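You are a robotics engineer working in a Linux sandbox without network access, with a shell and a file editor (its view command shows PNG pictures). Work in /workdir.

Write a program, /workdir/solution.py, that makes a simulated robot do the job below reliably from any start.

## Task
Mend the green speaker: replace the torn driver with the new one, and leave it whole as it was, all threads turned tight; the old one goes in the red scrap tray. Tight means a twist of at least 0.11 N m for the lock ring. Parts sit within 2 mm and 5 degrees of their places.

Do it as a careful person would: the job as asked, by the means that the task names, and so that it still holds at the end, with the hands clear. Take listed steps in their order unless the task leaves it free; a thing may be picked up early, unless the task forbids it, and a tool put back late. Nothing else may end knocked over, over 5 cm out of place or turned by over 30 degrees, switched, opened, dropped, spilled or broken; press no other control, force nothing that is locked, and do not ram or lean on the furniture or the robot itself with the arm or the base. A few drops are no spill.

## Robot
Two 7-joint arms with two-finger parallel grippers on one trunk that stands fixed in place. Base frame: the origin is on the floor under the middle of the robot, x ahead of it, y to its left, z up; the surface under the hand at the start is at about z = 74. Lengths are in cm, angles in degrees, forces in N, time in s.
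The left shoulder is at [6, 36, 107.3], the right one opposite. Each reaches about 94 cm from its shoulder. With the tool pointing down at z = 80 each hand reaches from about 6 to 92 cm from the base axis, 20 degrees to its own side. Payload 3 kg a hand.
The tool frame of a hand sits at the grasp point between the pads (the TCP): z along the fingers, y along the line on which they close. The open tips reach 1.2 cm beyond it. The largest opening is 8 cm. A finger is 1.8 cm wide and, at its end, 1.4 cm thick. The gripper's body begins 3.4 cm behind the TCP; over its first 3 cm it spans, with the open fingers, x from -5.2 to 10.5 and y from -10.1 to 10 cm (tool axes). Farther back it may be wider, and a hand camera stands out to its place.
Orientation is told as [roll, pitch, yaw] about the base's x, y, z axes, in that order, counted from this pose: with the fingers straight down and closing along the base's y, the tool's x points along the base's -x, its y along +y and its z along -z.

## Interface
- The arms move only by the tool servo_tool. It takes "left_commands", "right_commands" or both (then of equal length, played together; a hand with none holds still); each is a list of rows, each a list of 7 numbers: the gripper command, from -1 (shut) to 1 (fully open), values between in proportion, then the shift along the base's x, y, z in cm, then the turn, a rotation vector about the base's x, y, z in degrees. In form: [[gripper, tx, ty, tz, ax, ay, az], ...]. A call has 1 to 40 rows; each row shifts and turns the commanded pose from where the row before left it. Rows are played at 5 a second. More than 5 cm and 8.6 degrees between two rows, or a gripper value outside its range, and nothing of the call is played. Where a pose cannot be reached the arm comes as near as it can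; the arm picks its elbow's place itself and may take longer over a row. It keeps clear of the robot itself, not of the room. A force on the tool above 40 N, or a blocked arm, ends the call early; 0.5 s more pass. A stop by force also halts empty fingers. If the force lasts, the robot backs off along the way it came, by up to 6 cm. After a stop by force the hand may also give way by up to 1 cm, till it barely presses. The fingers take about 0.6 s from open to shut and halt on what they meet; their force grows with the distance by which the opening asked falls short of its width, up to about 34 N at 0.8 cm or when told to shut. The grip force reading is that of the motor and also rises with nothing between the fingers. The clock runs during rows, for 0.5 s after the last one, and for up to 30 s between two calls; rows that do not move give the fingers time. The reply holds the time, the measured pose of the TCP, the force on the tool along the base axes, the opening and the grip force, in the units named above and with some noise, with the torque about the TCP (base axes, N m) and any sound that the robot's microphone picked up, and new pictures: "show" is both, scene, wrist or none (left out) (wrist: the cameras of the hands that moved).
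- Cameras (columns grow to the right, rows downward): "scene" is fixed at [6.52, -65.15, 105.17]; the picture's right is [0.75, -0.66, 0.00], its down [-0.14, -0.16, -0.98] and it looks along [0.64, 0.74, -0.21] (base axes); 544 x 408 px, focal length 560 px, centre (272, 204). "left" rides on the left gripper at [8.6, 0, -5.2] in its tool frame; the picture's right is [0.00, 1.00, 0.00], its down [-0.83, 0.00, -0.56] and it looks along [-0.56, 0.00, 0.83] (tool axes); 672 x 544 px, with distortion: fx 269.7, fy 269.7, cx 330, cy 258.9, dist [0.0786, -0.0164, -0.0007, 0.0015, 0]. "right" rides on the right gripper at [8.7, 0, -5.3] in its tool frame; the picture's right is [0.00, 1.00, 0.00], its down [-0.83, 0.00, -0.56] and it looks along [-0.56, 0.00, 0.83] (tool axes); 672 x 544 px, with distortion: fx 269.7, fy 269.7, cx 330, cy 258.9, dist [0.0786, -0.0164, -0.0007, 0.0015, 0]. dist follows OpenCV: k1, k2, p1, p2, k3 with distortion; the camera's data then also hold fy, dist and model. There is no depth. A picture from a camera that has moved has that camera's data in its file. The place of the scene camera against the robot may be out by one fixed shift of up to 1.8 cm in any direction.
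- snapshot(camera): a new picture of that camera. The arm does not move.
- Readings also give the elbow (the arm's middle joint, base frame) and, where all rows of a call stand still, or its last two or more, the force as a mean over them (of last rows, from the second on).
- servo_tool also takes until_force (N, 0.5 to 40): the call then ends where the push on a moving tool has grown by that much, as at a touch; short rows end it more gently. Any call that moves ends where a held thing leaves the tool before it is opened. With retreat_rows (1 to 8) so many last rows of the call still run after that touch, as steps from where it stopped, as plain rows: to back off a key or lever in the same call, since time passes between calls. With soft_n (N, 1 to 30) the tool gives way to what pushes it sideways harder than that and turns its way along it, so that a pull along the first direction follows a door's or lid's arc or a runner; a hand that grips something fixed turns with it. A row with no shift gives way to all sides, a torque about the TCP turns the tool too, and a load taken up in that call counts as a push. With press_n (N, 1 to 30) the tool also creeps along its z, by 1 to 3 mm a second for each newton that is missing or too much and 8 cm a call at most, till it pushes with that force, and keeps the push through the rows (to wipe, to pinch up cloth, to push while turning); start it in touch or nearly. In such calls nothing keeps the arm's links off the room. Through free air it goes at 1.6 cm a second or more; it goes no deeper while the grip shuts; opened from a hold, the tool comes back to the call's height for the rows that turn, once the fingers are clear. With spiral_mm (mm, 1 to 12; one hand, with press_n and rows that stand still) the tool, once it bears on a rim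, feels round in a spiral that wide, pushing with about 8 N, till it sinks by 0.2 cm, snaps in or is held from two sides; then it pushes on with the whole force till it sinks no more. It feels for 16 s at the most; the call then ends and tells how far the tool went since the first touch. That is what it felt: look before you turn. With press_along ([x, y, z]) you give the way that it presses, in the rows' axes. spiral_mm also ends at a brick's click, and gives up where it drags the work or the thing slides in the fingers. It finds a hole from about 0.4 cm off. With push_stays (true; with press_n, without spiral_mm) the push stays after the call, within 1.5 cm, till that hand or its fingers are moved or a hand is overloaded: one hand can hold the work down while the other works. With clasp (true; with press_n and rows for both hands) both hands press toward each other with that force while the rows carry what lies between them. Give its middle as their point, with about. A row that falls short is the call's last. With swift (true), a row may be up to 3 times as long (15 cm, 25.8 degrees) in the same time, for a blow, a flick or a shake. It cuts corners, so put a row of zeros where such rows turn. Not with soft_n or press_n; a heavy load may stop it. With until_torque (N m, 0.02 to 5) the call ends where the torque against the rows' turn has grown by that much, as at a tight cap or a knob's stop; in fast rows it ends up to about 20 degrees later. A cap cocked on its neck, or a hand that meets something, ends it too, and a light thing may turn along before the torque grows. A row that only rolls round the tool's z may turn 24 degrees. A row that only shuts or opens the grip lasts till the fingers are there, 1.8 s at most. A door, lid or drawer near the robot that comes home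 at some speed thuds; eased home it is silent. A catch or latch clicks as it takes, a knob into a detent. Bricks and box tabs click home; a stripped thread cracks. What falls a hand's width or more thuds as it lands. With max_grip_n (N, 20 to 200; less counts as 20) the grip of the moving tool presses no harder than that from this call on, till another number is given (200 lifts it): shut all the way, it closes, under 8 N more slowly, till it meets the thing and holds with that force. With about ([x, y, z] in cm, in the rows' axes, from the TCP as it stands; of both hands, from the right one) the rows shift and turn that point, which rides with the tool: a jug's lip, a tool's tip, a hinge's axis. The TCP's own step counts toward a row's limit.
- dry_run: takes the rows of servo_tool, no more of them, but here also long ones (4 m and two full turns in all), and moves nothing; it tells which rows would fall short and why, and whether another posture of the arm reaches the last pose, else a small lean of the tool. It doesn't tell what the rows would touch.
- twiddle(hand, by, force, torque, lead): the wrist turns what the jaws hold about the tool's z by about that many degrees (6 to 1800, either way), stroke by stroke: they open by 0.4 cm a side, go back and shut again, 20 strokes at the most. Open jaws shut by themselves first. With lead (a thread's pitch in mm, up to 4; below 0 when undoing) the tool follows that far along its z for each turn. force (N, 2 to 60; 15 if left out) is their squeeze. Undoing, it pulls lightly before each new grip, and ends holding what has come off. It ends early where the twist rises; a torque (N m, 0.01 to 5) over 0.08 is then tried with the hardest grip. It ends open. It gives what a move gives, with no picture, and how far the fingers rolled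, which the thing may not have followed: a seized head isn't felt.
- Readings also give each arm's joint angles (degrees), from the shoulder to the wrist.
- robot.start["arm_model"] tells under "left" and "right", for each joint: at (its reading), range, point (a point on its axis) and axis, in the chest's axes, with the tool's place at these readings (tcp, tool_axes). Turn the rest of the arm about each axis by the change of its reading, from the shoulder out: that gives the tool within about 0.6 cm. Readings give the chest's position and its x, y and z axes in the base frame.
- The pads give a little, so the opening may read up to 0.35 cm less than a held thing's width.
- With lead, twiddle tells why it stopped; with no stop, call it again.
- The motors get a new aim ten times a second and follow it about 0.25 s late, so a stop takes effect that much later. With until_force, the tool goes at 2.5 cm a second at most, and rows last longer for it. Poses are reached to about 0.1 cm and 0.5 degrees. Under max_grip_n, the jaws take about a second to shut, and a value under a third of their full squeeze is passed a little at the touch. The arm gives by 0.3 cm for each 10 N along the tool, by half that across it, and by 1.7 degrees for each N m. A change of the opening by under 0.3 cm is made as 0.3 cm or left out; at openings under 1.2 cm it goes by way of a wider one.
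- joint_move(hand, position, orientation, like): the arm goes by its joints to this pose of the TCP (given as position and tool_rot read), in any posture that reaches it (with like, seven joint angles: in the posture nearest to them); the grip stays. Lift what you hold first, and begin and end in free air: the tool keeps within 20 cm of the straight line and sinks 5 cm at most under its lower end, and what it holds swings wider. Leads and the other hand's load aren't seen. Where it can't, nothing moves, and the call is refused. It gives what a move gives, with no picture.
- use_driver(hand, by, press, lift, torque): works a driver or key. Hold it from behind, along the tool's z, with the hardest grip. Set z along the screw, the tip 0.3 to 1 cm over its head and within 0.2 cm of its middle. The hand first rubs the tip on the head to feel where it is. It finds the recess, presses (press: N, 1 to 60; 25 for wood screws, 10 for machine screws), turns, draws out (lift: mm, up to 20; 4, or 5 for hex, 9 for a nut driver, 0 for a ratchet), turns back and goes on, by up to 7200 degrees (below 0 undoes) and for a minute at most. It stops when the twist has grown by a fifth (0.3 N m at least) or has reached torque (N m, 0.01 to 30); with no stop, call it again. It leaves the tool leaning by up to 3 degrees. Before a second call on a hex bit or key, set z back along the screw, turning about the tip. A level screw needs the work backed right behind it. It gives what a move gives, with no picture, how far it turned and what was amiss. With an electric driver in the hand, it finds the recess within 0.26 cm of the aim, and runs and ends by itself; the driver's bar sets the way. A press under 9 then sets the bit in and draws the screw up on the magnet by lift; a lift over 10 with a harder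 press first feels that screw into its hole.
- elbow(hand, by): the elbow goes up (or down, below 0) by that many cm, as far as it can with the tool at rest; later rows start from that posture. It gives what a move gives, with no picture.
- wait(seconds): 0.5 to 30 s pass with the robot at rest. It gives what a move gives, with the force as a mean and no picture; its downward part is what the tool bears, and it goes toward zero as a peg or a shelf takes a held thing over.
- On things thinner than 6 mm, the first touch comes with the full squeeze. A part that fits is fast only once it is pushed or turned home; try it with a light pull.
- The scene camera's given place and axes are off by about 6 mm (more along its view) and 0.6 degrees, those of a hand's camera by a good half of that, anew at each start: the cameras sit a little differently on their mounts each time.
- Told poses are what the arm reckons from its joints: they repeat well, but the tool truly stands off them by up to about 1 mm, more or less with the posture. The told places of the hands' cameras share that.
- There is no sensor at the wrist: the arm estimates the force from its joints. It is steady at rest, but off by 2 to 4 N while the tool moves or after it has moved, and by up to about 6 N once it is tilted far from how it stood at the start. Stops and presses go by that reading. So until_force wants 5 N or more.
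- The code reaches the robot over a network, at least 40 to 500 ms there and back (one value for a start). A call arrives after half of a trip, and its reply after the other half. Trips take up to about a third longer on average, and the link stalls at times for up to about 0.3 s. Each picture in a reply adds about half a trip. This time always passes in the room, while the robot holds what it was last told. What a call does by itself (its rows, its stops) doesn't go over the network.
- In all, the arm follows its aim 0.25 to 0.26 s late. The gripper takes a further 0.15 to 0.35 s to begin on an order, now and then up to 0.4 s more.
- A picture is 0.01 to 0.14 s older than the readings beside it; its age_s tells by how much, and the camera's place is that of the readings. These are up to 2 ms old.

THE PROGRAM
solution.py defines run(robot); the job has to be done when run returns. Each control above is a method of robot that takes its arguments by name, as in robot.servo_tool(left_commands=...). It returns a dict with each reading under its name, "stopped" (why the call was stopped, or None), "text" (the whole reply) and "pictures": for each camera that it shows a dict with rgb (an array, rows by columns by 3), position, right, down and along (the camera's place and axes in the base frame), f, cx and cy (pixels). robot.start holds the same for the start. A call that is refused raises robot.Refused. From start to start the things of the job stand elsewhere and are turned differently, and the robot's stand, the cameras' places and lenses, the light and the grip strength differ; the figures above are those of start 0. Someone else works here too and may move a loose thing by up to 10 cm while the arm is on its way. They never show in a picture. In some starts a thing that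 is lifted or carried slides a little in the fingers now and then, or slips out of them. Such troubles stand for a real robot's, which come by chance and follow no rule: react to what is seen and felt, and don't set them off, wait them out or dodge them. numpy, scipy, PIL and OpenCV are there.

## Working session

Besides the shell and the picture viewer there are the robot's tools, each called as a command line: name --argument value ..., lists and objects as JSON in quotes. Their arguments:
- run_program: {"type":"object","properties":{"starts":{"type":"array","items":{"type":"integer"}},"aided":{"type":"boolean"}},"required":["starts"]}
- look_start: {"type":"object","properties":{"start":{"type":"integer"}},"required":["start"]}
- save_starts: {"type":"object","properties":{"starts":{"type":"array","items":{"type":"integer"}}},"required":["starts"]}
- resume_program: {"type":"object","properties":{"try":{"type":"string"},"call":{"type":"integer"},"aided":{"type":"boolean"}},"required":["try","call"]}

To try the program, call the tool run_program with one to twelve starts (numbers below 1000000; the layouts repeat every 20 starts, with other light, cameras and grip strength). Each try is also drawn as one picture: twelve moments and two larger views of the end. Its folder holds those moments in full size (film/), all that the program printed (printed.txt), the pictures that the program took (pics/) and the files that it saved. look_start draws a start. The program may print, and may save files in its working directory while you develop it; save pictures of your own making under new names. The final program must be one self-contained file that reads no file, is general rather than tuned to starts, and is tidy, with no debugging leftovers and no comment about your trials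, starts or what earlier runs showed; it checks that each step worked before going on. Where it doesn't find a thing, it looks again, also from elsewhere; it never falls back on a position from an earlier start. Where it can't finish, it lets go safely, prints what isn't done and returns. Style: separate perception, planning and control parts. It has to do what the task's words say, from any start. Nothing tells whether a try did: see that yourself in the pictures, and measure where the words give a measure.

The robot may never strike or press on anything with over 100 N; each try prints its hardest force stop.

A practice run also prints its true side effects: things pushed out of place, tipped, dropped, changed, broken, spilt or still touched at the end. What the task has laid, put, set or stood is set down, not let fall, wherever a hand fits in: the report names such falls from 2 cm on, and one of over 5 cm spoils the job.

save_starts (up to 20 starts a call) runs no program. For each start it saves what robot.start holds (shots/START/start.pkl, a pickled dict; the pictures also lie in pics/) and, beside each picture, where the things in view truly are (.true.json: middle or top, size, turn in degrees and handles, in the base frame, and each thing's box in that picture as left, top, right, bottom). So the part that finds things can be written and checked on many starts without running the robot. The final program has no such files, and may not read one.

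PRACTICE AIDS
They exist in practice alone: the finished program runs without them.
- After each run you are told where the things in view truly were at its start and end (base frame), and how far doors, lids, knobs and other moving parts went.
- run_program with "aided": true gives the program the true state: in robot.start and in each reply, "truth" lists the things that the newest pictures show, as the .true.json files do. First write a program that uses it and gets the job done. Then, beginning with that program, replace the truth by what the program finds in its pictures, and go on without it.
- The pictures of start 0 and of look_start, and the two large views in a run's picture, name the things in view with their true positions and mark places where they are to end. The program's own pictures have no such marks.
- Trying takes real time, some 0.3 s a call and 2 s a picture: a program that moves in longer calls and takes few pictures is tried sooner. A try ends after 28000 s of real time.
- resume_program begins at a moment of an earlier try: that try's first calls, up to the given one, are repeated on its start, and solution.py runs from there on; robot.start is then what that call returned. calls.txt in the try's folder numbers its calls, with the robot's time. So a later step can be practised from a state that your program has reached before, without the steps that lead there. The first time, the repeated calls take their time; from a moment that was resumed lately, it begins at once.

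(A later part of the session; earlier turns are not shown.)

```bash
cd /workdir && ls && ls dev runs | head -100 && cat dev/a1.py
```

```text
dev
pics
runs
shots
solution.py
start0
view
dev:
a1.py
e1.py
e10.py
e11.py
e12.py
e13.py
e2.py
e3.py
e4.py
e5.py
e6.py
e7.py
e8.py
e9.py
lib.py
mont.py
p

runs:
002_start0
003_start0
004_start0
005_start0
006_start0
007_start0
008_start0
009_start0
010_start0
011_start0
012_start0
013_start0
014_start0
015_start0
016_start0
017_start0
018_start0
019_start0
020_start0
021_start0
022_start0
023_start0
024_start0
025_start0
026_start1
026_start2
026_start3
026_start4
027_start10
027_start11
027_start12
027_start13
027_start14
027_start5
027_start6
027_start7
027_start8
027_start9
import numpy as np, cv2, pickle
from scipy.spatial.transform import Rotation as Rot
LOGF=[None]
def print(*a):
    if LOGF[0] is None: LOGF[0]=open('log.txt','w')
    t=' '.join(map(str,a))
    for x,y in (("the force on the tool changed by as much as was asked","TOUCH"),("; the commanded pose",""),("(right hand)",""),("(left hand)","")): t=t.replace(x,y)
    LOGF[0].write(t+'\n'); LOGF[0].flush()
SH={'right':np.array([6,-36,107.3]),'left':np.array([6,36,107.3])}
def ori(yaw,pitch=0,roll=0): return Rot.from_euler('xyz',[roll,pitch,yaw],degrees=True)
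class Arm:
    def __init__(s,robot,hand):
        s.r=robot; s.h=hand; s.g=1.0; s.sync(robot.start)
    def sync(s,o):
        s.last=o; s.p=np.array(o[s.h+'_position'],float); e=np.array(o[s.h+'_tool_rot'],float)
        J=o[s.h+'_joint angles']; az=np.degrees(np.arctan2(*(s.p-SH[s.h])[1::-1]))
        guess=(az-J[6]) if s.h=='right' else (az+J[6])
        e[2]+=360*np.round((guess-e[2])/360); s.e=e
        s.w=o[s.h+'_grip_width']; s.F=np.array(o[s.h+'_force'])
    def log(s,tag):
        o=s.last
        ex=[l[:110] for l in o['text'].split('\n') if not l.startswith(('left_','right_','time','chest','stops so','right joints','left joints'))]
        print(f"{o['time']:.0f}",tag,s.p.tolist(),np.round(s.e).tolist(),'F',s.F.tolist(),'w',s.w,o[s.h+'_gripper_force'],ex or '')
    def rows(s,rows,**k):
        o=s.r.servo_tool(**{s.h+'_commands':[[s.g]+list(map(float,r)) for r in rows]},**k); s.sync(o)
        if ('left the tool' in o['text'] or 'reach' in o['text'] or 'heard' in o['text'] or (o['stopped'] and 'until_force' not in k)): s.log('  !')
        return o
    def go(s,p=None,r=None,step=3.,still=1,**k):
        p=s.p if p is None else np.array(p,float); e=s.e if r is None else np.array(r,float)
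        d=p-s.p; n=int(max(1,np.ceil(np.linalg.norm(d)/step),np.ceil(np.linalg.norm(e-s.e)/8)))
        Rs=[Rot.from_euler('xyz',s.e+(e-s.e)*i/n,degrees=True) for i in range(n+1)]
        rows=[[*(d/n),*np.degrees((Rs[i+1]*Rs[i].inv()).as_rotvec())] for i in range(n)]+[[0]*6]*still
        while rows:
            o=s.rows(rows[:40],**k); rows=rows[40:]
            if o['stopped']: break
        return o
    def settle(s,p,tol=0.045,n=4):
        for i in range(n):
            d=np.array(p)-s.p
            if np.linalg.norm(d[:2])<tol and abs(d[2])<0.08: break
            s.rows([[*d,0,0,0],[0]*6])
    def grip(s,w,**k):
        s.g=float(np.clip(w/4-1,-1,1)); return s.rows([[0]*6]*2,**k)
    def touch(s,dz,f=6,step=0.12):
        n=int(np.ceil(dz/step)); return s.rows([[0,0,-dz/n,0,0,0]]*n,until_force=f)
    def travel(s,p,r,zs=85):
        z=max(zs,p[2])
        if s.p[2]<z-0.3: s.go([s.p[0],s.p[1],z])
        s.go([p[0],p[1],z],r)
        if p[2]<z: s.go(p,r)
N=[0]
def snap(a,name,show=()):
    o=a.r.snapshot(camera=a.h); N[0]+=1
    pickle.dump(dict(o),open(f'{N[0]:02d}_{name}.pkl','wb'))
    T={t['name']:t for t in o['truth']}; KNOWN.update(T)
    if show: print('     T',name,'; '.join(f"{k[:9]} {t['centre']} y{t['yaw']:.0f} t{t['tilt']}" for k,t in T.items() if any(q in k for q in show)))
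    return T
KNOWN={}
def pos(n): return np.array(KNOWN[n]['centre'])
def lean_for(h,pts):
    for L in (0,10,15,20,25,30):
        ok=True
        for p in pts:
            a=np.radians(L); d=np.linalg.norm((p-SH[h])[:2])-8.8*np.cos(a)-20.7*np.sin(a); z=p[2]+20.7*np.cos(a)-8.8*np.sin(a)-107.3
            ok&=np.hypot(d,z)<70.3
        if ok: return L
    return 30
def tipoff(e): return -1.2*Rot.from_euler('xyz',e,degrees=True).apply([0,0,-1])
def pick_round(a,name,ztip,e,wopen):
    c=pos(name); off=tipoff(e)
    a.grip(wopen); a.travel([c[0],c[1],ztip+6]+off,e); snap(a,'over_'+name.replace(' ','_'),[name]); c=pos(name)
    a.go([c[0],c[1],ztip+2]+off,e); snap(a,'near_'+name.replace(' ','_')); c=pos(name)
    a.go([c[0],c[1],ztip]+off,e); a.settle([c[0],c[1],ztip]+off); a.grip(0,max_grip_n=200); a.log('grip '+name); snap(a,'held_'+name.replace(' ','_'))
def lift(a,name,ztip,e,wopen,dz,pick=pick_round):
    for k in range(4):
        pick(a,name,ztip,e,wopen); w=a.w; o=a.go(a.p+[0,0,dz],step=1)
        if 'left the tool' not in o['text'] and abs(a.w-w)<0.3: return
        a.grip(wopen); a.go(a.p+[0,0,4]); snap(a,'slipped',[name])
def run(robot):
    a=Arm(robot,'right'); l=Arm(robot,'left')
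    l.go([40,48,108],[0,0,0],step=4); a.sync(l.last)
    a.go([56,-8,102],[0,0,0],step=4); snap(a,'ov0',['new','tray'])
    S=pos('green grille')[:2]; P=lambda x,y,z:np.array([S[0]+x,S[1]+y,z]); print('S',S)
    a.go(P(0,-12,100),[0,15,20]); snap(a,'ov1',['new','tray'])
    a.go(P(2,0,90),[0,0,0]); snap(a,'cal0')
    a.go(P(3,0,90),[0,20,0]); snap(a,'cal1')
    a.go(P(0,0,88),[0,0,90]); snap(a,'cal2')
    a.go(P(0,0,88),[0,0,180]); snap(a,'cal3')
    a.go(P(0,0,85),[0,0,0]); snap(a,'cal4')
    nd=pos('new driver')[:2]-S
    spots=[q for q in [(-10.5,0),(-10.5,9),(-10.5,-9),(-2,-15),(-10.5,-17),(6,-15)] if np.linalg.norm(np.array(q)-nd)>8.5]
    gs,rs,ks=spots[:3]
    # grille
    a.go(P(0,0,79.4)); a.settle(P(0,0,79.4)); a.grip(0); a.log('grip grille'); snap(a,'held_grille0')
    for i in range(6):
        o=a.rows([[0,0,0.15,0,0,0]]*2+[[0]*6]*2); a.log('pull')
        if 'pop' in o['text']: break
    a.go(P(0,0,83.5)); snap(a,'lift_grille',['grille']); a.go(P(*gs,83.5)); a.go(P(*gs,76.6)); snap(a,'carry_grille',['grille']); a.touch(1.6); a.log('set grille'); a.grip(8); a.go(a.p+[0,0,6]); snap(a,'parked_grille',['grille'])
    # ring
    a.grip(6.2); a.travel(P(0,0,84),[0,0,0]); snap(a,'ring0'); a.go(P(0,0,84),[0,0,180]); snap(a,'ring180'); a.go(P(0,0,84),[0,0,0])
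    a.go(P(0,0,79.9)); a.settle(P(0,0,79.9)); a.grip(0); a.log('grip ring'); snap(a,'held_ring0')
    for i in range(3):
        o=robot.twiddle(hand='right',by=-1000,force=20,lead=-2); a.sync(o); a.log('undo')
        if 'come off' in o['text']: break
    a.g=-1; a.go(a.p+[0,0,2.2],step=0.5); a.go(None,[0,0,0]); snap(a,'lift_ring',['ring']); a.go(P(*rs,a.p[2])); a.go(P(*rs,76.8)); snap(a,'carry_ring',['ring']); a.touch(1.6); a.log('set ring'); a.grip(6.2); a.go(a.p+[0,0,6]); snap(a,'parked_ring',['ring'])
    # gasket
    a.grip(1.9); a.travel(P(0,1.65,83),[0,0,0],83); snap(a,'gasket0',['gasket','torn'])
    for i in range(6):
        a.go(P(0,1.65,81.1),[0,0,0]); a.settle(P(0,1.65,81.1)); a.touch(1.2,5,0.1); a.log('touch torn'); a.grip(0); a.log('grip gasket')
        if a.w>0.25:
            a.rows([[0,0,0,3.5,0,0]]*4+[[0,0,0.3,0,0,0]]*4,about=[0,-1.5,-1.2]); a.log('peel')
        snap(a,'peel',['gasket','torn'])
        if a.w>0.25 and pos('torn driver')[2]<78.05: break
        if a.w>0.25: a.go(P(0,1.65,81.5),[0,0,0]); a.go(P(0,1.65,80.6),step=0.3)
        a.grip(1.9); a.go(a.p+[0,0,1])
    a.go(P(0,1.65,82.5),[0,0,0]); snap(a,'lift_gasket',['gasket']); a.go(P(ks[0],ks[1]+1.65,82.5)); a.go(P(ks[0],ks[1]+1.65,76.5)); snap(a,'carry_gasket',['gasket']); a.go(P(ks[0],ks[1]+1.65,75.55),step=0.3); a.log('set gasket'); a.grip(1.9); a.go(a.p+[0,0,6]); snap(a,'parked_gasket',['gasket'])
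    # torn driver
    tr=pos('red scrap tray'); tr[2]=77.5
    b=a; L=lean_for('right',[tr+[-1,-2.5,0]]); tgt=tr+[-1,-2.5,0]
    if L>0:
        a.travel([45,-35,100],[0,0,0]); l.sync(a.last); b=l; tgt=tr+[-1,0,0]; L=lean_for('left',[P(0,0,79.8),tgt]); l.go(P(-5,5,92))
    e=[0,0,0] if L==0 else [0,L,-180]; print('torn by',b.h,L)
    lift(b,'torn driver',78.58,e,5.4,3.5); off=tipoff(e); snap(b,'lift_torn',['torn']); b.go([tgt[0],tgt[1],82.1]+off); b.go([tgt[0],tgt[1],77.3]+off); snap(b,'carry_torn',['torn']); b.touch(1.6); b.log('set torn'); b.grip(5); b.go(b.p+[0,0,6]); snap(b,'parked_torn',['torn'])
    if b is l: l.travel([40,48,108],[0,0,0],95); a.sync(l.last); a.go(P(-5,-8,92))
    # new driver
    a.travel(P(0,0,86),[0,0,0]); snap(a,'empty',['new'])
    c=pos('new driver'); L=lean_for('right',[c+[0,0,1.7]]); e=[0,0,0] if L==0 else [0,L,180]; print('new',L); off=tipoff(e)
    lift(a,'new driver',75.75,e,6.5,5.8); snap(a,'lift_new',['new']); a.go(P(0,0,81.55)+off); snap(a,'carry_new',['new']); d=np.r_[S-pos('new driver')[:2],0]
    a.go(a.p+d+[0,0,-1]); a.touch(2.6); a.log('set new'); a.grip(5.2); a.go(a.p+[0,0,4]); snap(a,'seated_new',['new'])
    # gasket
    c=pos('orange gasket'); a.grip(1.9); a.travel([c[0],c[1]+1.65,81],[0,0,0],84); snap(a,'over_gasket',['gasket']); c=pos('orange gasket')
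    a.go([c[0],c[1]+1.65,76]); a.settle([c[0],c[1]+1.65,76]); a.touch(1.2,5,0.1); a.log('mat'); a.go(a.p+[0,0,0.12]); a.grip(0); a.log('grip gasket'); snap(a,'held_gasket',['gasket'])
    a.go(a.p+[0,0,6.5],step=1); a.go(P(0,1.65,81.8)); snap(a,'carry_gasket2',['gasket']); d=np.r_[S-pos('orange gasket')[:2],0]; q=a.p+d+[0,0,-0.7]
    a.go(q); a.settle(q); a.touch(1.2,5,0.1); a.log('set gasket'); a.grip(1.9); a.go(a.p+[0,0,2]); snap(a,'seated_gasket',['gasket'])
    a.grip(2.6); a.go(P(0,0,81.2)); a.touch(1.0,10); a.log('press gasket'); a.go(a.p+[0,0,3]); snap(a,'pressed_gasket',['gasket','new'])
    # ring
    lift(a,'lock ring',74.65,[0,0,0],6.4,6.5); a.go(P(0,0,82.3)); snap(a,'carry_ring2',['ring']); d=np.r_[S-pos('lock ring')[:2],0]; q=a.p+d+[0,0,-0.6]
    a.go(q); a.settle(q); a.touch(1.8,8); a.log('set ring'); snap(a,'set_ring',['ring'])
    for i in range(3):
        o=robot.twiddle(hand='right',by=1000,force=20,lead=2,torque=0.2); a.sync(o); a.log('tighten')
        if 'torque asked' in o['text']: break
    a.g=0.6; a.go(a.p+[0,0,4]); a.go(None,[0,0,0]); snap(a,'tight',['ring'])
    # grille
    e=[0,0,(KNOWN['green grille']['yaw']+90+90)%180-90]
    lift(a,'green grille',74.45,e,8,7.5); a.go(P(0,0,83),[0,0,0]); snap(a,'carry_grille2',['grille']); d=np.r_[S-pos('green grille')[:2],0]; q=a.p+d+[0,0,-1.6]
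    a.go(q); a.settle(q); a.touch(2.5,8); a.log('set grille'); snap(a,'set_grille',['grille'])
    a.touch(1.2,25); a.log('push grille'); a.grip(8); a.go(a.p+[0,0,5]); snap(a,'end',['grille','ring','new','gasket'])
    a.go(P(-8,-10,98))
```

```bash
cd /workdir && for s in 5 7 8; do echo "=== $s"; cut -c1-230 runs/027_start$s/log.txt; done
```

```text
=== 5
     T ov0 new drive [61.1, -24.0, 75.3] y161 t0; red scrap [67.5, 9.0, 75.5] y-90 t0
S [59.5 -8. ]
     T ov1 new drive [61.1, -24.0, 75.3] y161 t0; red scrap [67.5, 9.0, 75.5] y-90 t0
30   ! [59.48, -7.98, 79.36] [0.0, -0.0, -0.0] F [0.3, -0.2, -1.0] w 6.58 39.2 ['heard: pop']
30 grip grille [59.48, -7.98, 79.36] [0.0, -0.0, -0.0] F [0.3, -0.2, -1.0] w 6.58 39.2 ['heard: pop']
32 pull [59.46, -7.95, 79.6] [0.0, -0.0, -0.0] F [1.2, 2.5, -0.9] w 6.58 39.2 
34 pull [59.46, -8.04, 79.98] [0.0, -0.0, -0.0] F [0.0, 0.2, -0.2] w 6.58 39.6 
35 pull [59.47, -8.02, 80.26] [0.0, -0.0, -0.0] F [-0.4, -0.7, 0.3] w 6.58 39.1 
37 pull [59.47, -8.02, 80.62] [0.0, -0.0, -0.0] F [-0.4, 0.1, -0.1] w 6.58 38.7 
38 pull [59.46, -8.03, 80.85] [0.0, -0.0, -0.0] F [-0.8, -0.2, -0.5] w 6.58 38.9 
40 pull [59.47, -8.0, 81.14] [0.0, -0.0, -0.0] F [-0.5, -0.6, -1.1] w 6.58 38.8 
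     T lift_grille green gri [59.5, -8.1, 83.2] y-90 t0
     T carry_grille green gri [49.1, -8.0, 76.2] y-90 t0
49 set grille [49.09, -7.93, 75.54] [0.0, -0.0, -0.0] F [-1.4, 0.2, -0.1] w 6.6 38.9 ['stopped in row 13 : TOUCH now ']
     T parked_grille green gri [49.1, -8.0, 75.1] y-90 t0
74 grip ring [59.44, -7.88, 79.9] [0.0, 0.0, 0.0] F [-0.6, 3.1, -0.4] w 4.52 38.9 
127 undo [59.39, -7.91, 80.89] [1.0, -0.0, 250.0] F [0.0, 0.0, -1.5] w 4.55 17.7 ['fingers rolled: -790.0', 'strokes: 5', 'stopped: it has come off its thread and is still held']
     T lift_ring lock ring [59.5, -7.9, 82.1] y90 t1
     T carry_ring lock ring [49.1, 1.0, 75.8] y90 t1
144 set ring [49.04, 1.1, 75.81] [0.0, 0.0, 0.0] F [-0.1, -1.2, -0.3] w 4.52 38.1 ['stopped in row 12 : TOUCH now ']
     T parked_ring lock ring [49.1, 1.0, 74.8] y90 t0
     T gasket0 orange ga [59.5, -8.0, 79.2] y-90 t0; torn driv [59.5, -8.0, 77.9] y-90 t0
161 touch torn [59.44, -6.26, 80.45] [0.0, 0.0, 0.0] F [-0.2, -0.8, -0.5] w 1.91 0.0 ['stopped in row 10 : TOUCH now ']
163 grip gasket [59.44, -6.26, 80.45] [0.0, 0.0, 0.0] F [-0.2, -0.7, -0.9] w 0.44 39.0 
165 peel [59.43, -6.66, 81.94] [14.0, -0.0, -0.0] F [0.0, 0.3, -1.6] w 0.44 39.3 
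     T peel orange ga [59.5, -8.0, 80.4] y-90 t11; torn driv [59.5, -7.8, 79.1] y-90 t9
177 touch torn [59.47, -6.38, 80.44] [-0.0, 0.0, 0.0] F [0.2, -0.3, -0.2] w 1.94 0.1 ['stopped in row 10 : TOUCH now ']
178 grip gasket [59.46, -6.37, 80.45] [-0.0, 0.0, 0.0] F [-0.2, 0.3, -0.3] w 0.42 38.7 
181 peel [59.44, -6.76, 81.98] [14.0, -0.0, 0.0] F [-0.7, -0.8, -0.6] w 0.42 38.4 
     T peel orange ga [59.5, -8.1, 80.5] y-87 t12; torn driv [59.5, -8.0, 77.9] y-87 t0
     T lift_gasket orange ga [59.6, -8.0, 81.4] y-87 t1
     T carry_gasket orange ga [49.1, -16.9, 75.4] y-87 t1
188 set gasket [48.95, -15.37, 75.61] [0.0, 0.0, -0.0] F [-0.1, -0.2, -0.8] w 0.42 39.1 
     T parked_gasket orange ga [49.0, -17.0, 74.2] y-85 t0
torn by right 0
     T over_torn_driver torn driv [59.5, -8.0, 77.9] y-87 t0
203 grip torn driver [59.52, -7.95, 79.83] [0.0, 0.0, 0.0] F [0.2, 0.9, -0.7] w 3.64 39.3 
     T lift_torn torn driv [59.5, -8.1, 81.5] y-86 t0
     T carry_torn torn driv [66.5, 6.4, 76.6] y-86 t0
213 set torn [66.56, 6.55, 77.63] [0.0, 0.0, 0.0] F [1.5, -0.6, -0.4] w 3.64 39.1 ['stopped in row 12 : TOUCH now ']
     T parked_torn torn driv [66.5, 6.0, 75.7] y-86 t0
     T empty new drive [61.1, -24.0, 75.3] y161 t0
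new 0
     T over_new_driver new drive [61.1, -24.0, 75.3] y161 t0
230 grip new driver [61.1, -23.96, 76.96] [0.0, 0.0, -0.0] F [-0.4, -1.4, -0.1] w 3.66 38.6 
     T lift_new new drive [61.1, -24.1, 81.1] y161 t1
     T carry_new new drive [59.5, -8.0, 81.1] y161 t1
242 set new [59.56, -7.92, 79.7] [0.0, 0.0, -0.0] F [-0.3, -0.2, -0.3] w 3.66 39.2 ['stopped in row 21 : TOUCH now ']
     T seated_new new drive [59.5, -8.0, 77.9] y162 t0
     T over_gasket orange ga [49.0, -17.0, 74.2] y-85 t0
256 mat [49.03, -15.35, 75.2] [0.0, 0.0, 0.0] F [-0.2, -0.4, -0.1] w 1.86 0.0 ['stopped in row 12 : TOUCH now ']
259 grip gasket [49.04, -15.37, 75.3] [-0.0, -0.0, 0.0] F [0.2, -0.7, -0.6] w 0.46 39.0 
     T held_gasket orange ga [49.1, -17.0, 74.3] y-84 t0
     T carry_gasket2 orange ga [59.6, -8.1, 80.8] y-84 t0
268 set gasket [59.42, -6.21, 80.44] [-0.0, -0.0, 0.0] F [-0.7, 0.1, 0.1] w 0.46 39.1 ['stopped in row 10 : TOUCH now ']
     T seated_gasket orange ga [59.5, -7.9, 79.2] y-84 t1
277 press gasket [59.54, -7.98, 80.62] [-0.0, -0.0, 0.0] F [-1.3, -1.3, 7.3] w 2.65 0.0 
     T pressed_gasket new drive [59.5, -8.0, 77.9] y162 t0; orange ga [59.5, -7.9, 79.2] y-84 t0
     T over_lock_ring lock ring [49.1, 1.0, 74.8] y90 t0
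294 grip lock ring [49.13, 0.99, 75.8] [-0.0, 0.0, 0.0] F [0.7, -0.2, -0.5] w 4.52 38.9 
     T carry_ring2 lock ring [59.4, -8.1, 81.3] y90 t0
303 set ring [59.61, -7.96, 81.16] [0.0, 0.0, -0.0] F [-0.4, -0.6, 0.3] w 4.52 39.0 ['stopped in row 9 : TOUCH now l']
     T set_ring lock ring [59.5, -8.0, 80.2] y90 t0
371 tighten [59.4, -7.87, 81.18] [-0.0, 0.0, -101.0] F [-0.7, 0.2, -0.9] w 6.9 0.0 ['fingers rolled: 1000.0', 'strokes: 7']
419 tighten [58.85, -7.59, 81.67] [1.0, -0.0, 79.0] F [0.3, 0.9, -0.8] w 0.85 22.4 ['fingers rolled: 360.0', 'strokes: 3', 'stopped: the grip shut on nothing']
485 tighten [58.8, -7.54, 81.67] [-0.0, 1.0, -22.0] F [-0.8, -0.4, -0.6] w 3.62 0.1 ['fingers rolled: 1000.0', 'strokes: 7']
     T tight lock ring [58.1, -9.4, 79.8] y-176 t19
     T over_green_grille green gri [49.1, -8.0, 75.1] y-90 t0
500 grip green grille [49.13, -7.97, 75.68] [-0.0, -0.0, 0.0] F [-0.1, -0.4, -0.4] w 6.6 39.2 
     T carry_grille2 green gri [59.5, -8.1, 82.4] y-90 t0
513 set grille [59.49, -8.24, 81.16] [-2.0, 0.0, -0.0] F [-2.2, -2.5, 4.2] w 6.65 39.0 ['stopped in row 5 : TOUCH now l']
     T set_grille green gri [59.3, -8.4, 81.1] y-89 t19
516 push grille [59.64, -8.3, 81.04] [-2.0, -0.0, -0.0] F [-5.1, -6.0, 25.5] w 6.64 38.8 
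     T end new drive [59.5, -8.0, 77.9] y112 t0; orange ga [59.4, -7.9, 79.2] y-138 t1; lock ring [57.8, -9.7, 79.6] y179 t28; green gri [59.9, -8.6, 80.6] y-90 t34
=== 7
     T ov0 new drive [75.8, -0.1, 75.3] y-116 t0; red scrap [72.5, 14.0, 75.5] y-90 t0
S [64.5 -3. ]
     T ov1 new drive [75.8, -0.1, 75.3] y-116 t0; red scrap [72.5, 14.0, 75.5] y-90 t0
31 grip grille [64.46, -3.01, 79.38] [-0.0, -0.0, -0.0] F [-0.3, -0.7, -0.5] w 6.58 38.1 
33 pull [64.46, -3.01, 79.38] [-0.0, -0.0, -0.0] F [2.0, 1.3, -6.9] w 6.58 37.9 
34 pull [64.46, -3.01, 79.38] [-0.0, -0.0, -0.0] F [4.6, 2.9, -12.7] w 6.58 38.0 
36   ! [64.45, -2.9, 80.33] [0.0, -0.0, -0.0] F [-0.2, -1.4, -2.2] w 6.58 37.8 ['heard: pop']
36 pull [64.45, -2.9, 80.33] [0.0, -0.0, -0.0] F [-0.2, -1.4, -2.2] w 6.58 37.8 ['heard: pop']
     T lift_grille green gri [64.5, -3.0, 83.1] y-90 t0
     T carry_grille green gri [54.1, -2.9, 76.2] y-90 t0
44 set grille [54.06, -2.9, 75.57] [0.0, -0.0, 0.0] F [0.2, -1.8, -0.8] w 6.6 37.8 ['stopped in row 14 : TOUCH now ']
     T parked_grille green gri [54.0, -3.0, 75.1] y-90 t0
68 grip ring [64.53, -3.02, 79.88] [0.0, -0.0, -0.0] F [0.2, -1.2, -1.7] w 4.52 37.3 
122 undo [64.49, -3.01, 80.82] [0.0, -1.0, 250.0] F [-0.7, -0.6, -2.5] w 4.55 18.8 ['fingers rolled: -790.0', 'strokes: 5', 'stopped: it has come off its thread and is still held']
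     T lift_ring lock ring [64.4, -3.0, 82.0] y90 t0
     T carry_ring lock ring [53.9, 6.0, 75.9] y90 t0
138 set ring [53.97, 5.99, 75.76] [0.0, 0.0, 0.0] F [0.0, -1.9, -0.6] w 4.52 37.0 ['stopped in row 12 : TOUCH now ']
     T parked_ring lock ring [53.9, 6.0, 74.8] y90 t0
     T gasket0 orange ga [64.5, -3.0, 79.2] y-90 t0; torn driv [64.5, -3.0, 77.9] y-90 t0
152 touch torn [64.5, -1.31, 80.53] [-0.0, 0.0, 0.0] F [-0.6, -1.8, 0.8] w 1.9 0.1 ['stopped in row 9 : TOUCH now l']
153 grip gasket [64.53, -1.35, 80.54] [-0.0, 0.0, 0.0] F [-0.5, -1.2, -0.1] w 0.44 37.8 
156 peel [64.51, -1.7, 82.02] [14.0, 0.0, 0.0] F [0.7, -1.1, -0.5] w 0.42 37.6 
     T peel orange ga [64.4, -3.0, 80.4] y-92 t11; torn driv [64.5, -2.8, 79.1] y-92 t9
166 touch torn [64.55, -1.3, 80.52] [-0.0, -0.0, -0.0] F [-0.1, -1.3, -1.0] w 1.93 0.0 ['stopped in row 8 : TOUCH now l']
168 grip gasket [64.54, -1.29, 80.53] [-0.0, -0.0, -0.0] F [0.3, -0.9, -1.2] w 0.45 38.4 
170 peel [64.53, -1.64, 82.03] [14.0, 0.0, 0.0] F [1.0, 0.6, -1.2] w 0.45 38.0 
     T peel orange ga [64.4, -2.9, 80.5] y-95 t9; torn driv [64.5, -2.9, 77.9] y-95 t0
     T lift_gasket orange ga [64.4, -3.0, 81.3] y-95 t4
     T carry_gasket orange ga [53.9, -12.0, 75.3] y-95 t4
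177 set gasket [53.97, -10.32, 75.52] [0.0, 0.0, -0.0] F [-0.6, -1.6, -1.2] w 0.45 37.9 
     T parked_gasket orange ga [53.9, -11.9, 74.2] y-96 t0
torn by left 0
     T over_torn_driver torn driv [64.5, -2.9, 77.9] y-95 t0
197 grip torn driver [64.48, -2.91, 79.78] [-0.0, -1.0, 0.0] F [2.0, -2.1, -0.2] w 3.65 38.4 
     T lift_torn torn driv [64.5, -2.9, 81.4] y-95 t0
     T carry_torn torn driv [71.4, 13.9, 76.7] y-95 t0
207 set torn [71.47, 13.89, 77.57] [-0.0, -0.0, 0.0] F [-0.1, 0.3, 0.0] w 3.65 38.2 ['stopped in row 13 : TOUCH now l']
     T parked_torn torn driv [71.4, 13.9, 75.7] y-95 t0
     T empty new drive [75.8, -0.1, 75.3] y-116 t0
new 10
     T over_new_driver new drive [75.8, -0.1, 75.3] y-116 t0
236 grip new driver [75.63, -0.11, 76.93] [-0.0, 10.0, 180.0] F [0.4, -0.3, -0.2] w 3.69 37.8 
     T lift_new new drive [75.8, -0.1, 81.2] y-116 t0
     T carry_new new drive [64.5, -3.0, 81.1] y-116 t0
247 set new [64.28, -3.02, 79.76] [-0.0, 10.0, 180.0] F [0.1, -1.1, -0.6] w 3.69 37.4 ['stopped in row 20 : TOUCH now ']
     T seated_new new drive [64.5, -3.0, 77.9] y-116 t0
     T over_gasket orange ga [53.9, -11.9, 74.2] y-96 t0
266 mat [53.88, -10.31, 75.29] [0.0, 0.0, 0.0] F [-0.7, -1.1, -1.2] w 1.88 0.0 ['stopped in row 11 : TOUCH now ']
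269 grip gasket [53.88, -10.31, 75.36] [0.0, 0.0, 0.0] F [0.0, -0.6, -1.8] w 0.45 38.4 
     T held_gasket orange ga [53.8, -11.9, 74.3] y-97 t0
     T carry_gasket2 orange ga [64.4, -2.9, 80.7] y-96 t0
278 set gasket [64.56, -1.44, 80.52] [0.0, 0.0, 0.0] F [0.2, 0.2, -1.9] w 0.45 37.9 ['stopped in row 9 : TOUCH now l']
     T seated_gasket orange ga [64.5, -3.0, 79.2] y-96 t0
285 press gasket [64.55, -2.98, 80.7] [0.0, 0.0, 0.0] F [-0.4, -1.5, -1.4] w 2.55 0.0 ['stopped in row 9 : TOUCH now l']
     T pressed_gasket new drive [64.6, -3.0, 77.9] y-116 t0; orange ga [64.5, -3.0, 79.2] y-96 t0
     T over_lock_ring lock ring [61.3, 7.7, 74.8] y92 t0
301   ! [61.38, 7.22, 76.09] [-3.0, -0.0, -2.0] F [-3.2, -0.7, 2.1] w 6.14 0.6 ['stopped in row 1 : the force on the tool passed its limit at 50 N (the readings are from after the']
301 grip lock ring [61.38, 7.22, 76.09] [-3.0, -0.0, -2.0] F [-3.2, -0.7, 2.1] w 6.14 0.6 ['stopped in row 1 : the force on the tool passed its limit at 50 N (the readings are from after the']
     T slipped lock ring [59.7, 6.6, 74.8] y105 t0
     T over_lock_ring lock ring [59.7, 6.6, 74.8] y105 t0
319   ! [59.79, 6.18, 76.1] [-3.0, -0.0, -1.0] F [-1.1, -0.8, 5.7] w 5.96 0.5 ['stopped in row 1 : the force on the tool passed its limit at 51 N (the readings are from after the']
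319 grip lock ring [59.79, 6.18, 76.1] [-3.0, -0.0, -1.0] F [-1.1, -0.8, 5.7] w 5.96 0.5 ['stopped in row 1 : the force on the tool passed its limit at 51 N (the readings are from after the']
     T slipped lock ring [59.7, 9.9, 74.8] y105 t0
     T over_lock_ring lock ring [59.7, 9.9, 74.8] y105 t0
337 grip lock ring [59.67, 9.94, 75.85] [-0.0, -0.0, 0.0] F [0.9, -1.5, 0.2] w 4.4 38.1 
     T carry_ring2 lock ring [64.6, -3.0, 81.3] y105 t0
351 set ring [64.45, -3.02, 80.38] [-0.0, -0.0, 0.0] F [-0.6, -0.5, -0.7] w 4.4 37.9 ['stopped in row 14 : TOUCH now ']
     T set_ring lock ring [64.5, -3.0, 79.3] y105 t0
425 tighten [64.53, -3.09, 79.88] [0.0, 1.0, 59.0] F [0.5, -1.4, -1.9] w 6.73 0.1 ['fingers rolled: 824.0', 'strokes: 8', 'stopped: the twist at the wrist rose to the torque asked for']
     T tight lock ring [64.5, -3.0, 78.9] y-15 t0
     T over_green_grille green gri [54.0, -3.0, 75.1] y-90 t0
444 grip green grille [54.0, -3.06, 75.72] [0.0, 0.0, 0.0] F [1.5, -0.4, -2.7] w 6.6 37.8 
     T carry_grille2 green gri [64.5, -3.0, 82.3] y-90 t0
454 set grille [64.51, -2.98, 79.65] [-0.0, 0.0, 0.0] F [-0.5, -0.1, -0.5] w 6.6 37.5 ['stopped in row 18 : TOUCH now ']
     T set_grille green gri [64.5, -3.0, 79.1] y-90 t0
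457   ! [64.49, -3.01, 79.52] [0.0, -0.0, 0.0] F [-0.4, -0.2, 0.2] w 6.6 38.6 ['heard: snap', 'stopped in row 10 : TOUCH now ']
457 push grille [64.49, -3.01, 79.52] [0.0, -0.0, 0.0] F [-0.4, -0.2, 0.2] w 6.6 38.6 ['heard: snap', 'stopped in row 10 : TOUCH now ']
     T end new drive [64.5, -3.0, 77.9] y-116 t0; green gri [64.5, -3.0, 79.0] y-90 t0
=== 8
     T ov0 new drive [78.7, -11.8, 75.3] y-67 t0; red scrap [77.5, 14.0, 75.5] y-90 t0
S [69.5 -3. ]
     T ov1 new drive [78.7, -11.8, 75.3] y-67 t0; red scrap [77.5, 14.0, 75.5] y-90 t0
30 grip grille [69.47, -2.97, 79.45] [0.0, 0.0, 0.0] F [0.2, -1.7, 0.7] w 6.55 40.6 
32 pull [69.47, -2.97, 79.45] [0.0, 0.0, 0.0] F [2.7, -0.5, -5.2] w 6.55 41.1 
34 pull [69.47, -2.97, 79.45] [0.0, 0.0, 0.0] F [5.3, 0.9, -10.8] w 6.55 40.6 
36 pull [69.47, -2.98, 79.45] [0.0, 0.0, 0.0] F [8.1, 2.6, -16.4] w 6.55 41.9 
37   ! [69.48, -2.99, 80.66] [0.0, 0.0, 0.0] F [1.7, 0.3, -1.4] w 6.55 41.4 ['heard: pop']
37 pull [69.48, -2.99, 80.66] [0.0, 0.0, 0.0] F [1.7, 0.3, -1.4] w 6.55 41.4 ['heard: pop']
     T lift_grille green gri [69.5, -3.1, 83.0] y-90 t0
     T carry_grille green gri [59.0, -3.0, 76.1] y-90 t0
46 set grille [59.01, -2.98, 75.65] [0.0, 0.0, 0.0] F [0.7, -1.5, -0.8] w 6.59 41.1 ['stopped in row 12 : TOUCH now ']
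     T parked_grille green gri [59.0, -3.0, 75.1] y-90 t0
73 grip ring [69.49, -2.98, 79.93] [-0.0, 0.0, 0.0] F [-0.8, -1.0, 2.2] w 4.52 41.1 
126 undo [69.49, -2.97, 80.84] [0.0, 0.0, 240.0] F [-0.5, -0.6, -2.0] w 4.56 19.6 ['fingers rolled: -780.0', 'strokes: 5', 'stopped: it has come off its thread and is still held']
     T lift_ring lock ring [69.5, -2.9, 82.1] y90 t0
     T carry_ring lock ring [59.1, 6.0, 75.8] y90 t0
143 set ring [59.04, 6.01, 75.79] [-0.0, 0.0, 0.0] F [0.6, 0.3, 2.3] w 4.52 39.6 ['stopped in row 11 : TOUCH now ']
     T parked_ring lock ring [59.1, 6.0, 74.8] y90 t0
     T gasket0 orange ga [69.5, -3.0, 79.2] y-90 t0; torn driv [69.5, -3.0, 77.9] y-90 t0
161 touch torn [69.51, -1.31, 80.44] [0.0, -0.0, 0.0] F [1.4, -0.1, -0.3] w 1.91 0.3 ['stopped in row 11 : TOUCH now ']
163 grip gasket [69.51, -1.33, 80.45] [0.0, -0.0, 0.0] F [1.3, -0.9, -0.3] w 0.43 41.2 
164   ! [69.5, -1.63, 81.4] [14.0, -0.0, 0.0] F [-0.9, 0.2, 0.0] w 0.0 31.6 ['stopped in row 7 : the held thing left the tool is now the measured one']
164 peel [69.5, -1.63, 81.4] [14.0, -0.0, 0.0] F [-0.9, 0.2, 0.0] w 0.0 31.6 ['stopped in row 7 : the held thing left the tool is now the measured one']
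     T peel orange ga [69.5, -2.9, 79.3] y-94 t2; torn driv [69.5, -3.0, 77.9] y-96 t0
172 touch torn [69.51, -1.36, 80.43] [0.0, -0.0, 0.0] F [0.5, -1.9, -0.4] w 1.91 0.1 ['stopped in row 11 : TOUCH now ']
174 grip gasket [69.51, -1.36, 80.44] [0.0, -0.0, 0.0] F [0.8, -1.8, -0.8] w 0.43 40.7 
176 peel [69.48, -1.72, 81.95] [14.0, 0.0, -0.0] F [0.4, -1.0, -2.3] w 0.43 41.4 
     T peel orange ga [69.5, -3.0, 80.6] y-95 t12; torn driv [69.5, -3.0, 77.9] y-97 t0
     T lift_gasket orange ga [69.5, -2.9, 81.4] y-95 t2
     T carry_gasket orange ga [59.0, -12.0, 75.5] y-95 t2
185 set gasket [59.05, -10.3, 75.49] [0.0, 0.0, 0.0] F [-1.1, -0.7, 0.7] w 0.43 40.7 
     T parked_gasket orange ga [59.0, -11.9, 74.2] y-95 t0
torn by left 0
     T over_torn_driver torn driv [69.5, -3.0, 77.9] y-97 t0
207 grip torn driver [69.54, -3.0, 79.75] [-0.0, -0.0, 0.0] F [1.9, -2.2, 1.0] w 3.74 41.3 
     T lift_torn torn driv [69.5, -3.0, 81.4] y-97 t0
     T carry_torn torn driv [76.4, 14.0, 76.7] y-97 t0
218 set torn [76.52, 13.92, 77.6] [0.0, -0.0, 0.0] F [0.3, -0.2, 1.5] w 3.63 40.9 ['stopped in row 13 : TOUCH now l']
     T parked_torn torn driv [76.5, 13.9, 75.7] y-97 t0
     T empty new drive [78.7, -11.8, 75.3] y-67 t0
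new 0
     T over_new_driver new drive [78.7, -11.8, 75.3] y-67 t0
249 grip new driver [78.68, -11.79, 76.92] [0.0, -0.0, 0.0] F [-0.8, -2.5, -1.3] w 3.67 41.0 
     T lift_new new drive [78.7, -11.8, 81.2] y-67 t0
     T carry_new new drive [69.6, -3.0, 81.2] y-67 t0
261 set new [69.44, -2.92, 79.7] [0.0, -0.0, 0.0] F [0.2, -1.0, 0.3] w 3.67 40.6 ['stopped in row 21 : TOUCH now ']
     T seated_new new drive [69.5, -2.9, 77.9] y-67 t0
     T over_gasket orange ga [59.0, -11.9, 74.2] y-95 t0
278 mat [58.94, -10.24, 75.21] [-0.0, 0.0, -0.0] F [1.2, -0.4, 0.0] w 1.87 0.0 ['stopped in row 12 : TOUCH now ']
281 grip gasket [58.95, -10.24, 75.29] [-0.0, 0.0, -0.0] F [0.8, 0.2, -0.8] w 0.43 41.1 
     T held_gasket orange ga [58.9, -11.8, 74.2] y-95 t0
     T carry_gasket2 orange ga [69.5, -3.0, 80.7] y-95 t0
290 set gasket [69.55, -1.31, 80.42] [-0.0, 0.0, -0.0] F [-2.6, -1.6, -0.9] w 0.43 40.6 ['stopped in row 11 : TOUCH now ']
     T seated_gasket orange ga [69.5, -2.9, 79.2] y-97 t0
299 press gasket [69.55, -2.93, 80.61] [0.0, 0.0, -0.0] F [-2.6, -2.1, 7.2] w 2.61 0.0 
     T pressed_gasket new drive [69.5, -2.9, 77.9] y-67 t0; orange ga [69.5, -2.9, 79.2] y-97 t0
     T over_lock_ring lock ring [59.1, 6.0, 74.8] y90 t0
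313 grip lock ring [59.07, 6.01, 75.84] [-0.0, -0.0, 0.0] F [-0.1, -0.2, -0.1] w 4.52 41.4 
     T carry_ring2 lock ring [69.6, -3.0, 81.3] y90 t0
324 set ring [69.42, -3.04, 81.26] [-0.0, -0.0, 0.0] F [0.4, 1.7, -0.7] w 4.52 41.2 ['stopped in row 9 : TOUCH now l']
     T set_ring lock ring [69.4, -3.0, 80.2] y90 t0
349 tighten [70.93, -3.06, 81.46] [-1.0, -0.0, 90.0] F [0.1, -1.4, -1.3] w 0.86 25.7 ['fingers rolled: 90.0', 'strokes: 2', 'stopped: the grip shut on nothing']
370 tighten [69.77, -3.33, 81.63] [-1.0, 0.0, 90.0] F [0.3, -1.6, -1.3] w 0.0 4.4 ['fingers rolled: 180.0', 'strokes: 2', 'stopped: the grip shut on nothing']
373 tighten [69.77, -3.33, 81.63] [-1.0, 0.0, 90.0] F [0.4, -1.6, -1.2] w 0.0 4.2 ['fingers rolled: 0.0', 'strokes: 0', 'stopped: the jaws are shut, and hold nothing']
     T tight lock ring [69.5, -3.0, 79.3] y175 t0
     T over_green_grille green gri [59.0, -3.0, 75.1] y-90 t0
388 grip green grille [59.0, -2.95, 75.7] [0.0, -0.0, -0.0] F [0.1, -1.4, -1.3] w 6.59 41.4 
     T carry_grille2 green gri [69.5, -3.0, 82.5] y-90 t0
399 set grille [69.5, -2.98, 79.75] [0.0, 0.0, -0.0] F [-0.5, -0.5, 0.4] w 6.59 40.7 ['stopped in row 19 : TOUCH now ']
     T set_grille green gri [69.5, -3.0, 79.2] y-90 t0
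403 push grille [69.49, -2.95, 79.75] [0.0, 0.0, -0.0] F [-1.0, -0.6, 1.0] w 6.59 41.1 ['stopped in row 10 : TOUCH now ']
     T end new drive [69.5, -3.0, 77.9] y119 t0; green gri [69.5, -3.0, 79.2] y-90 t0
```

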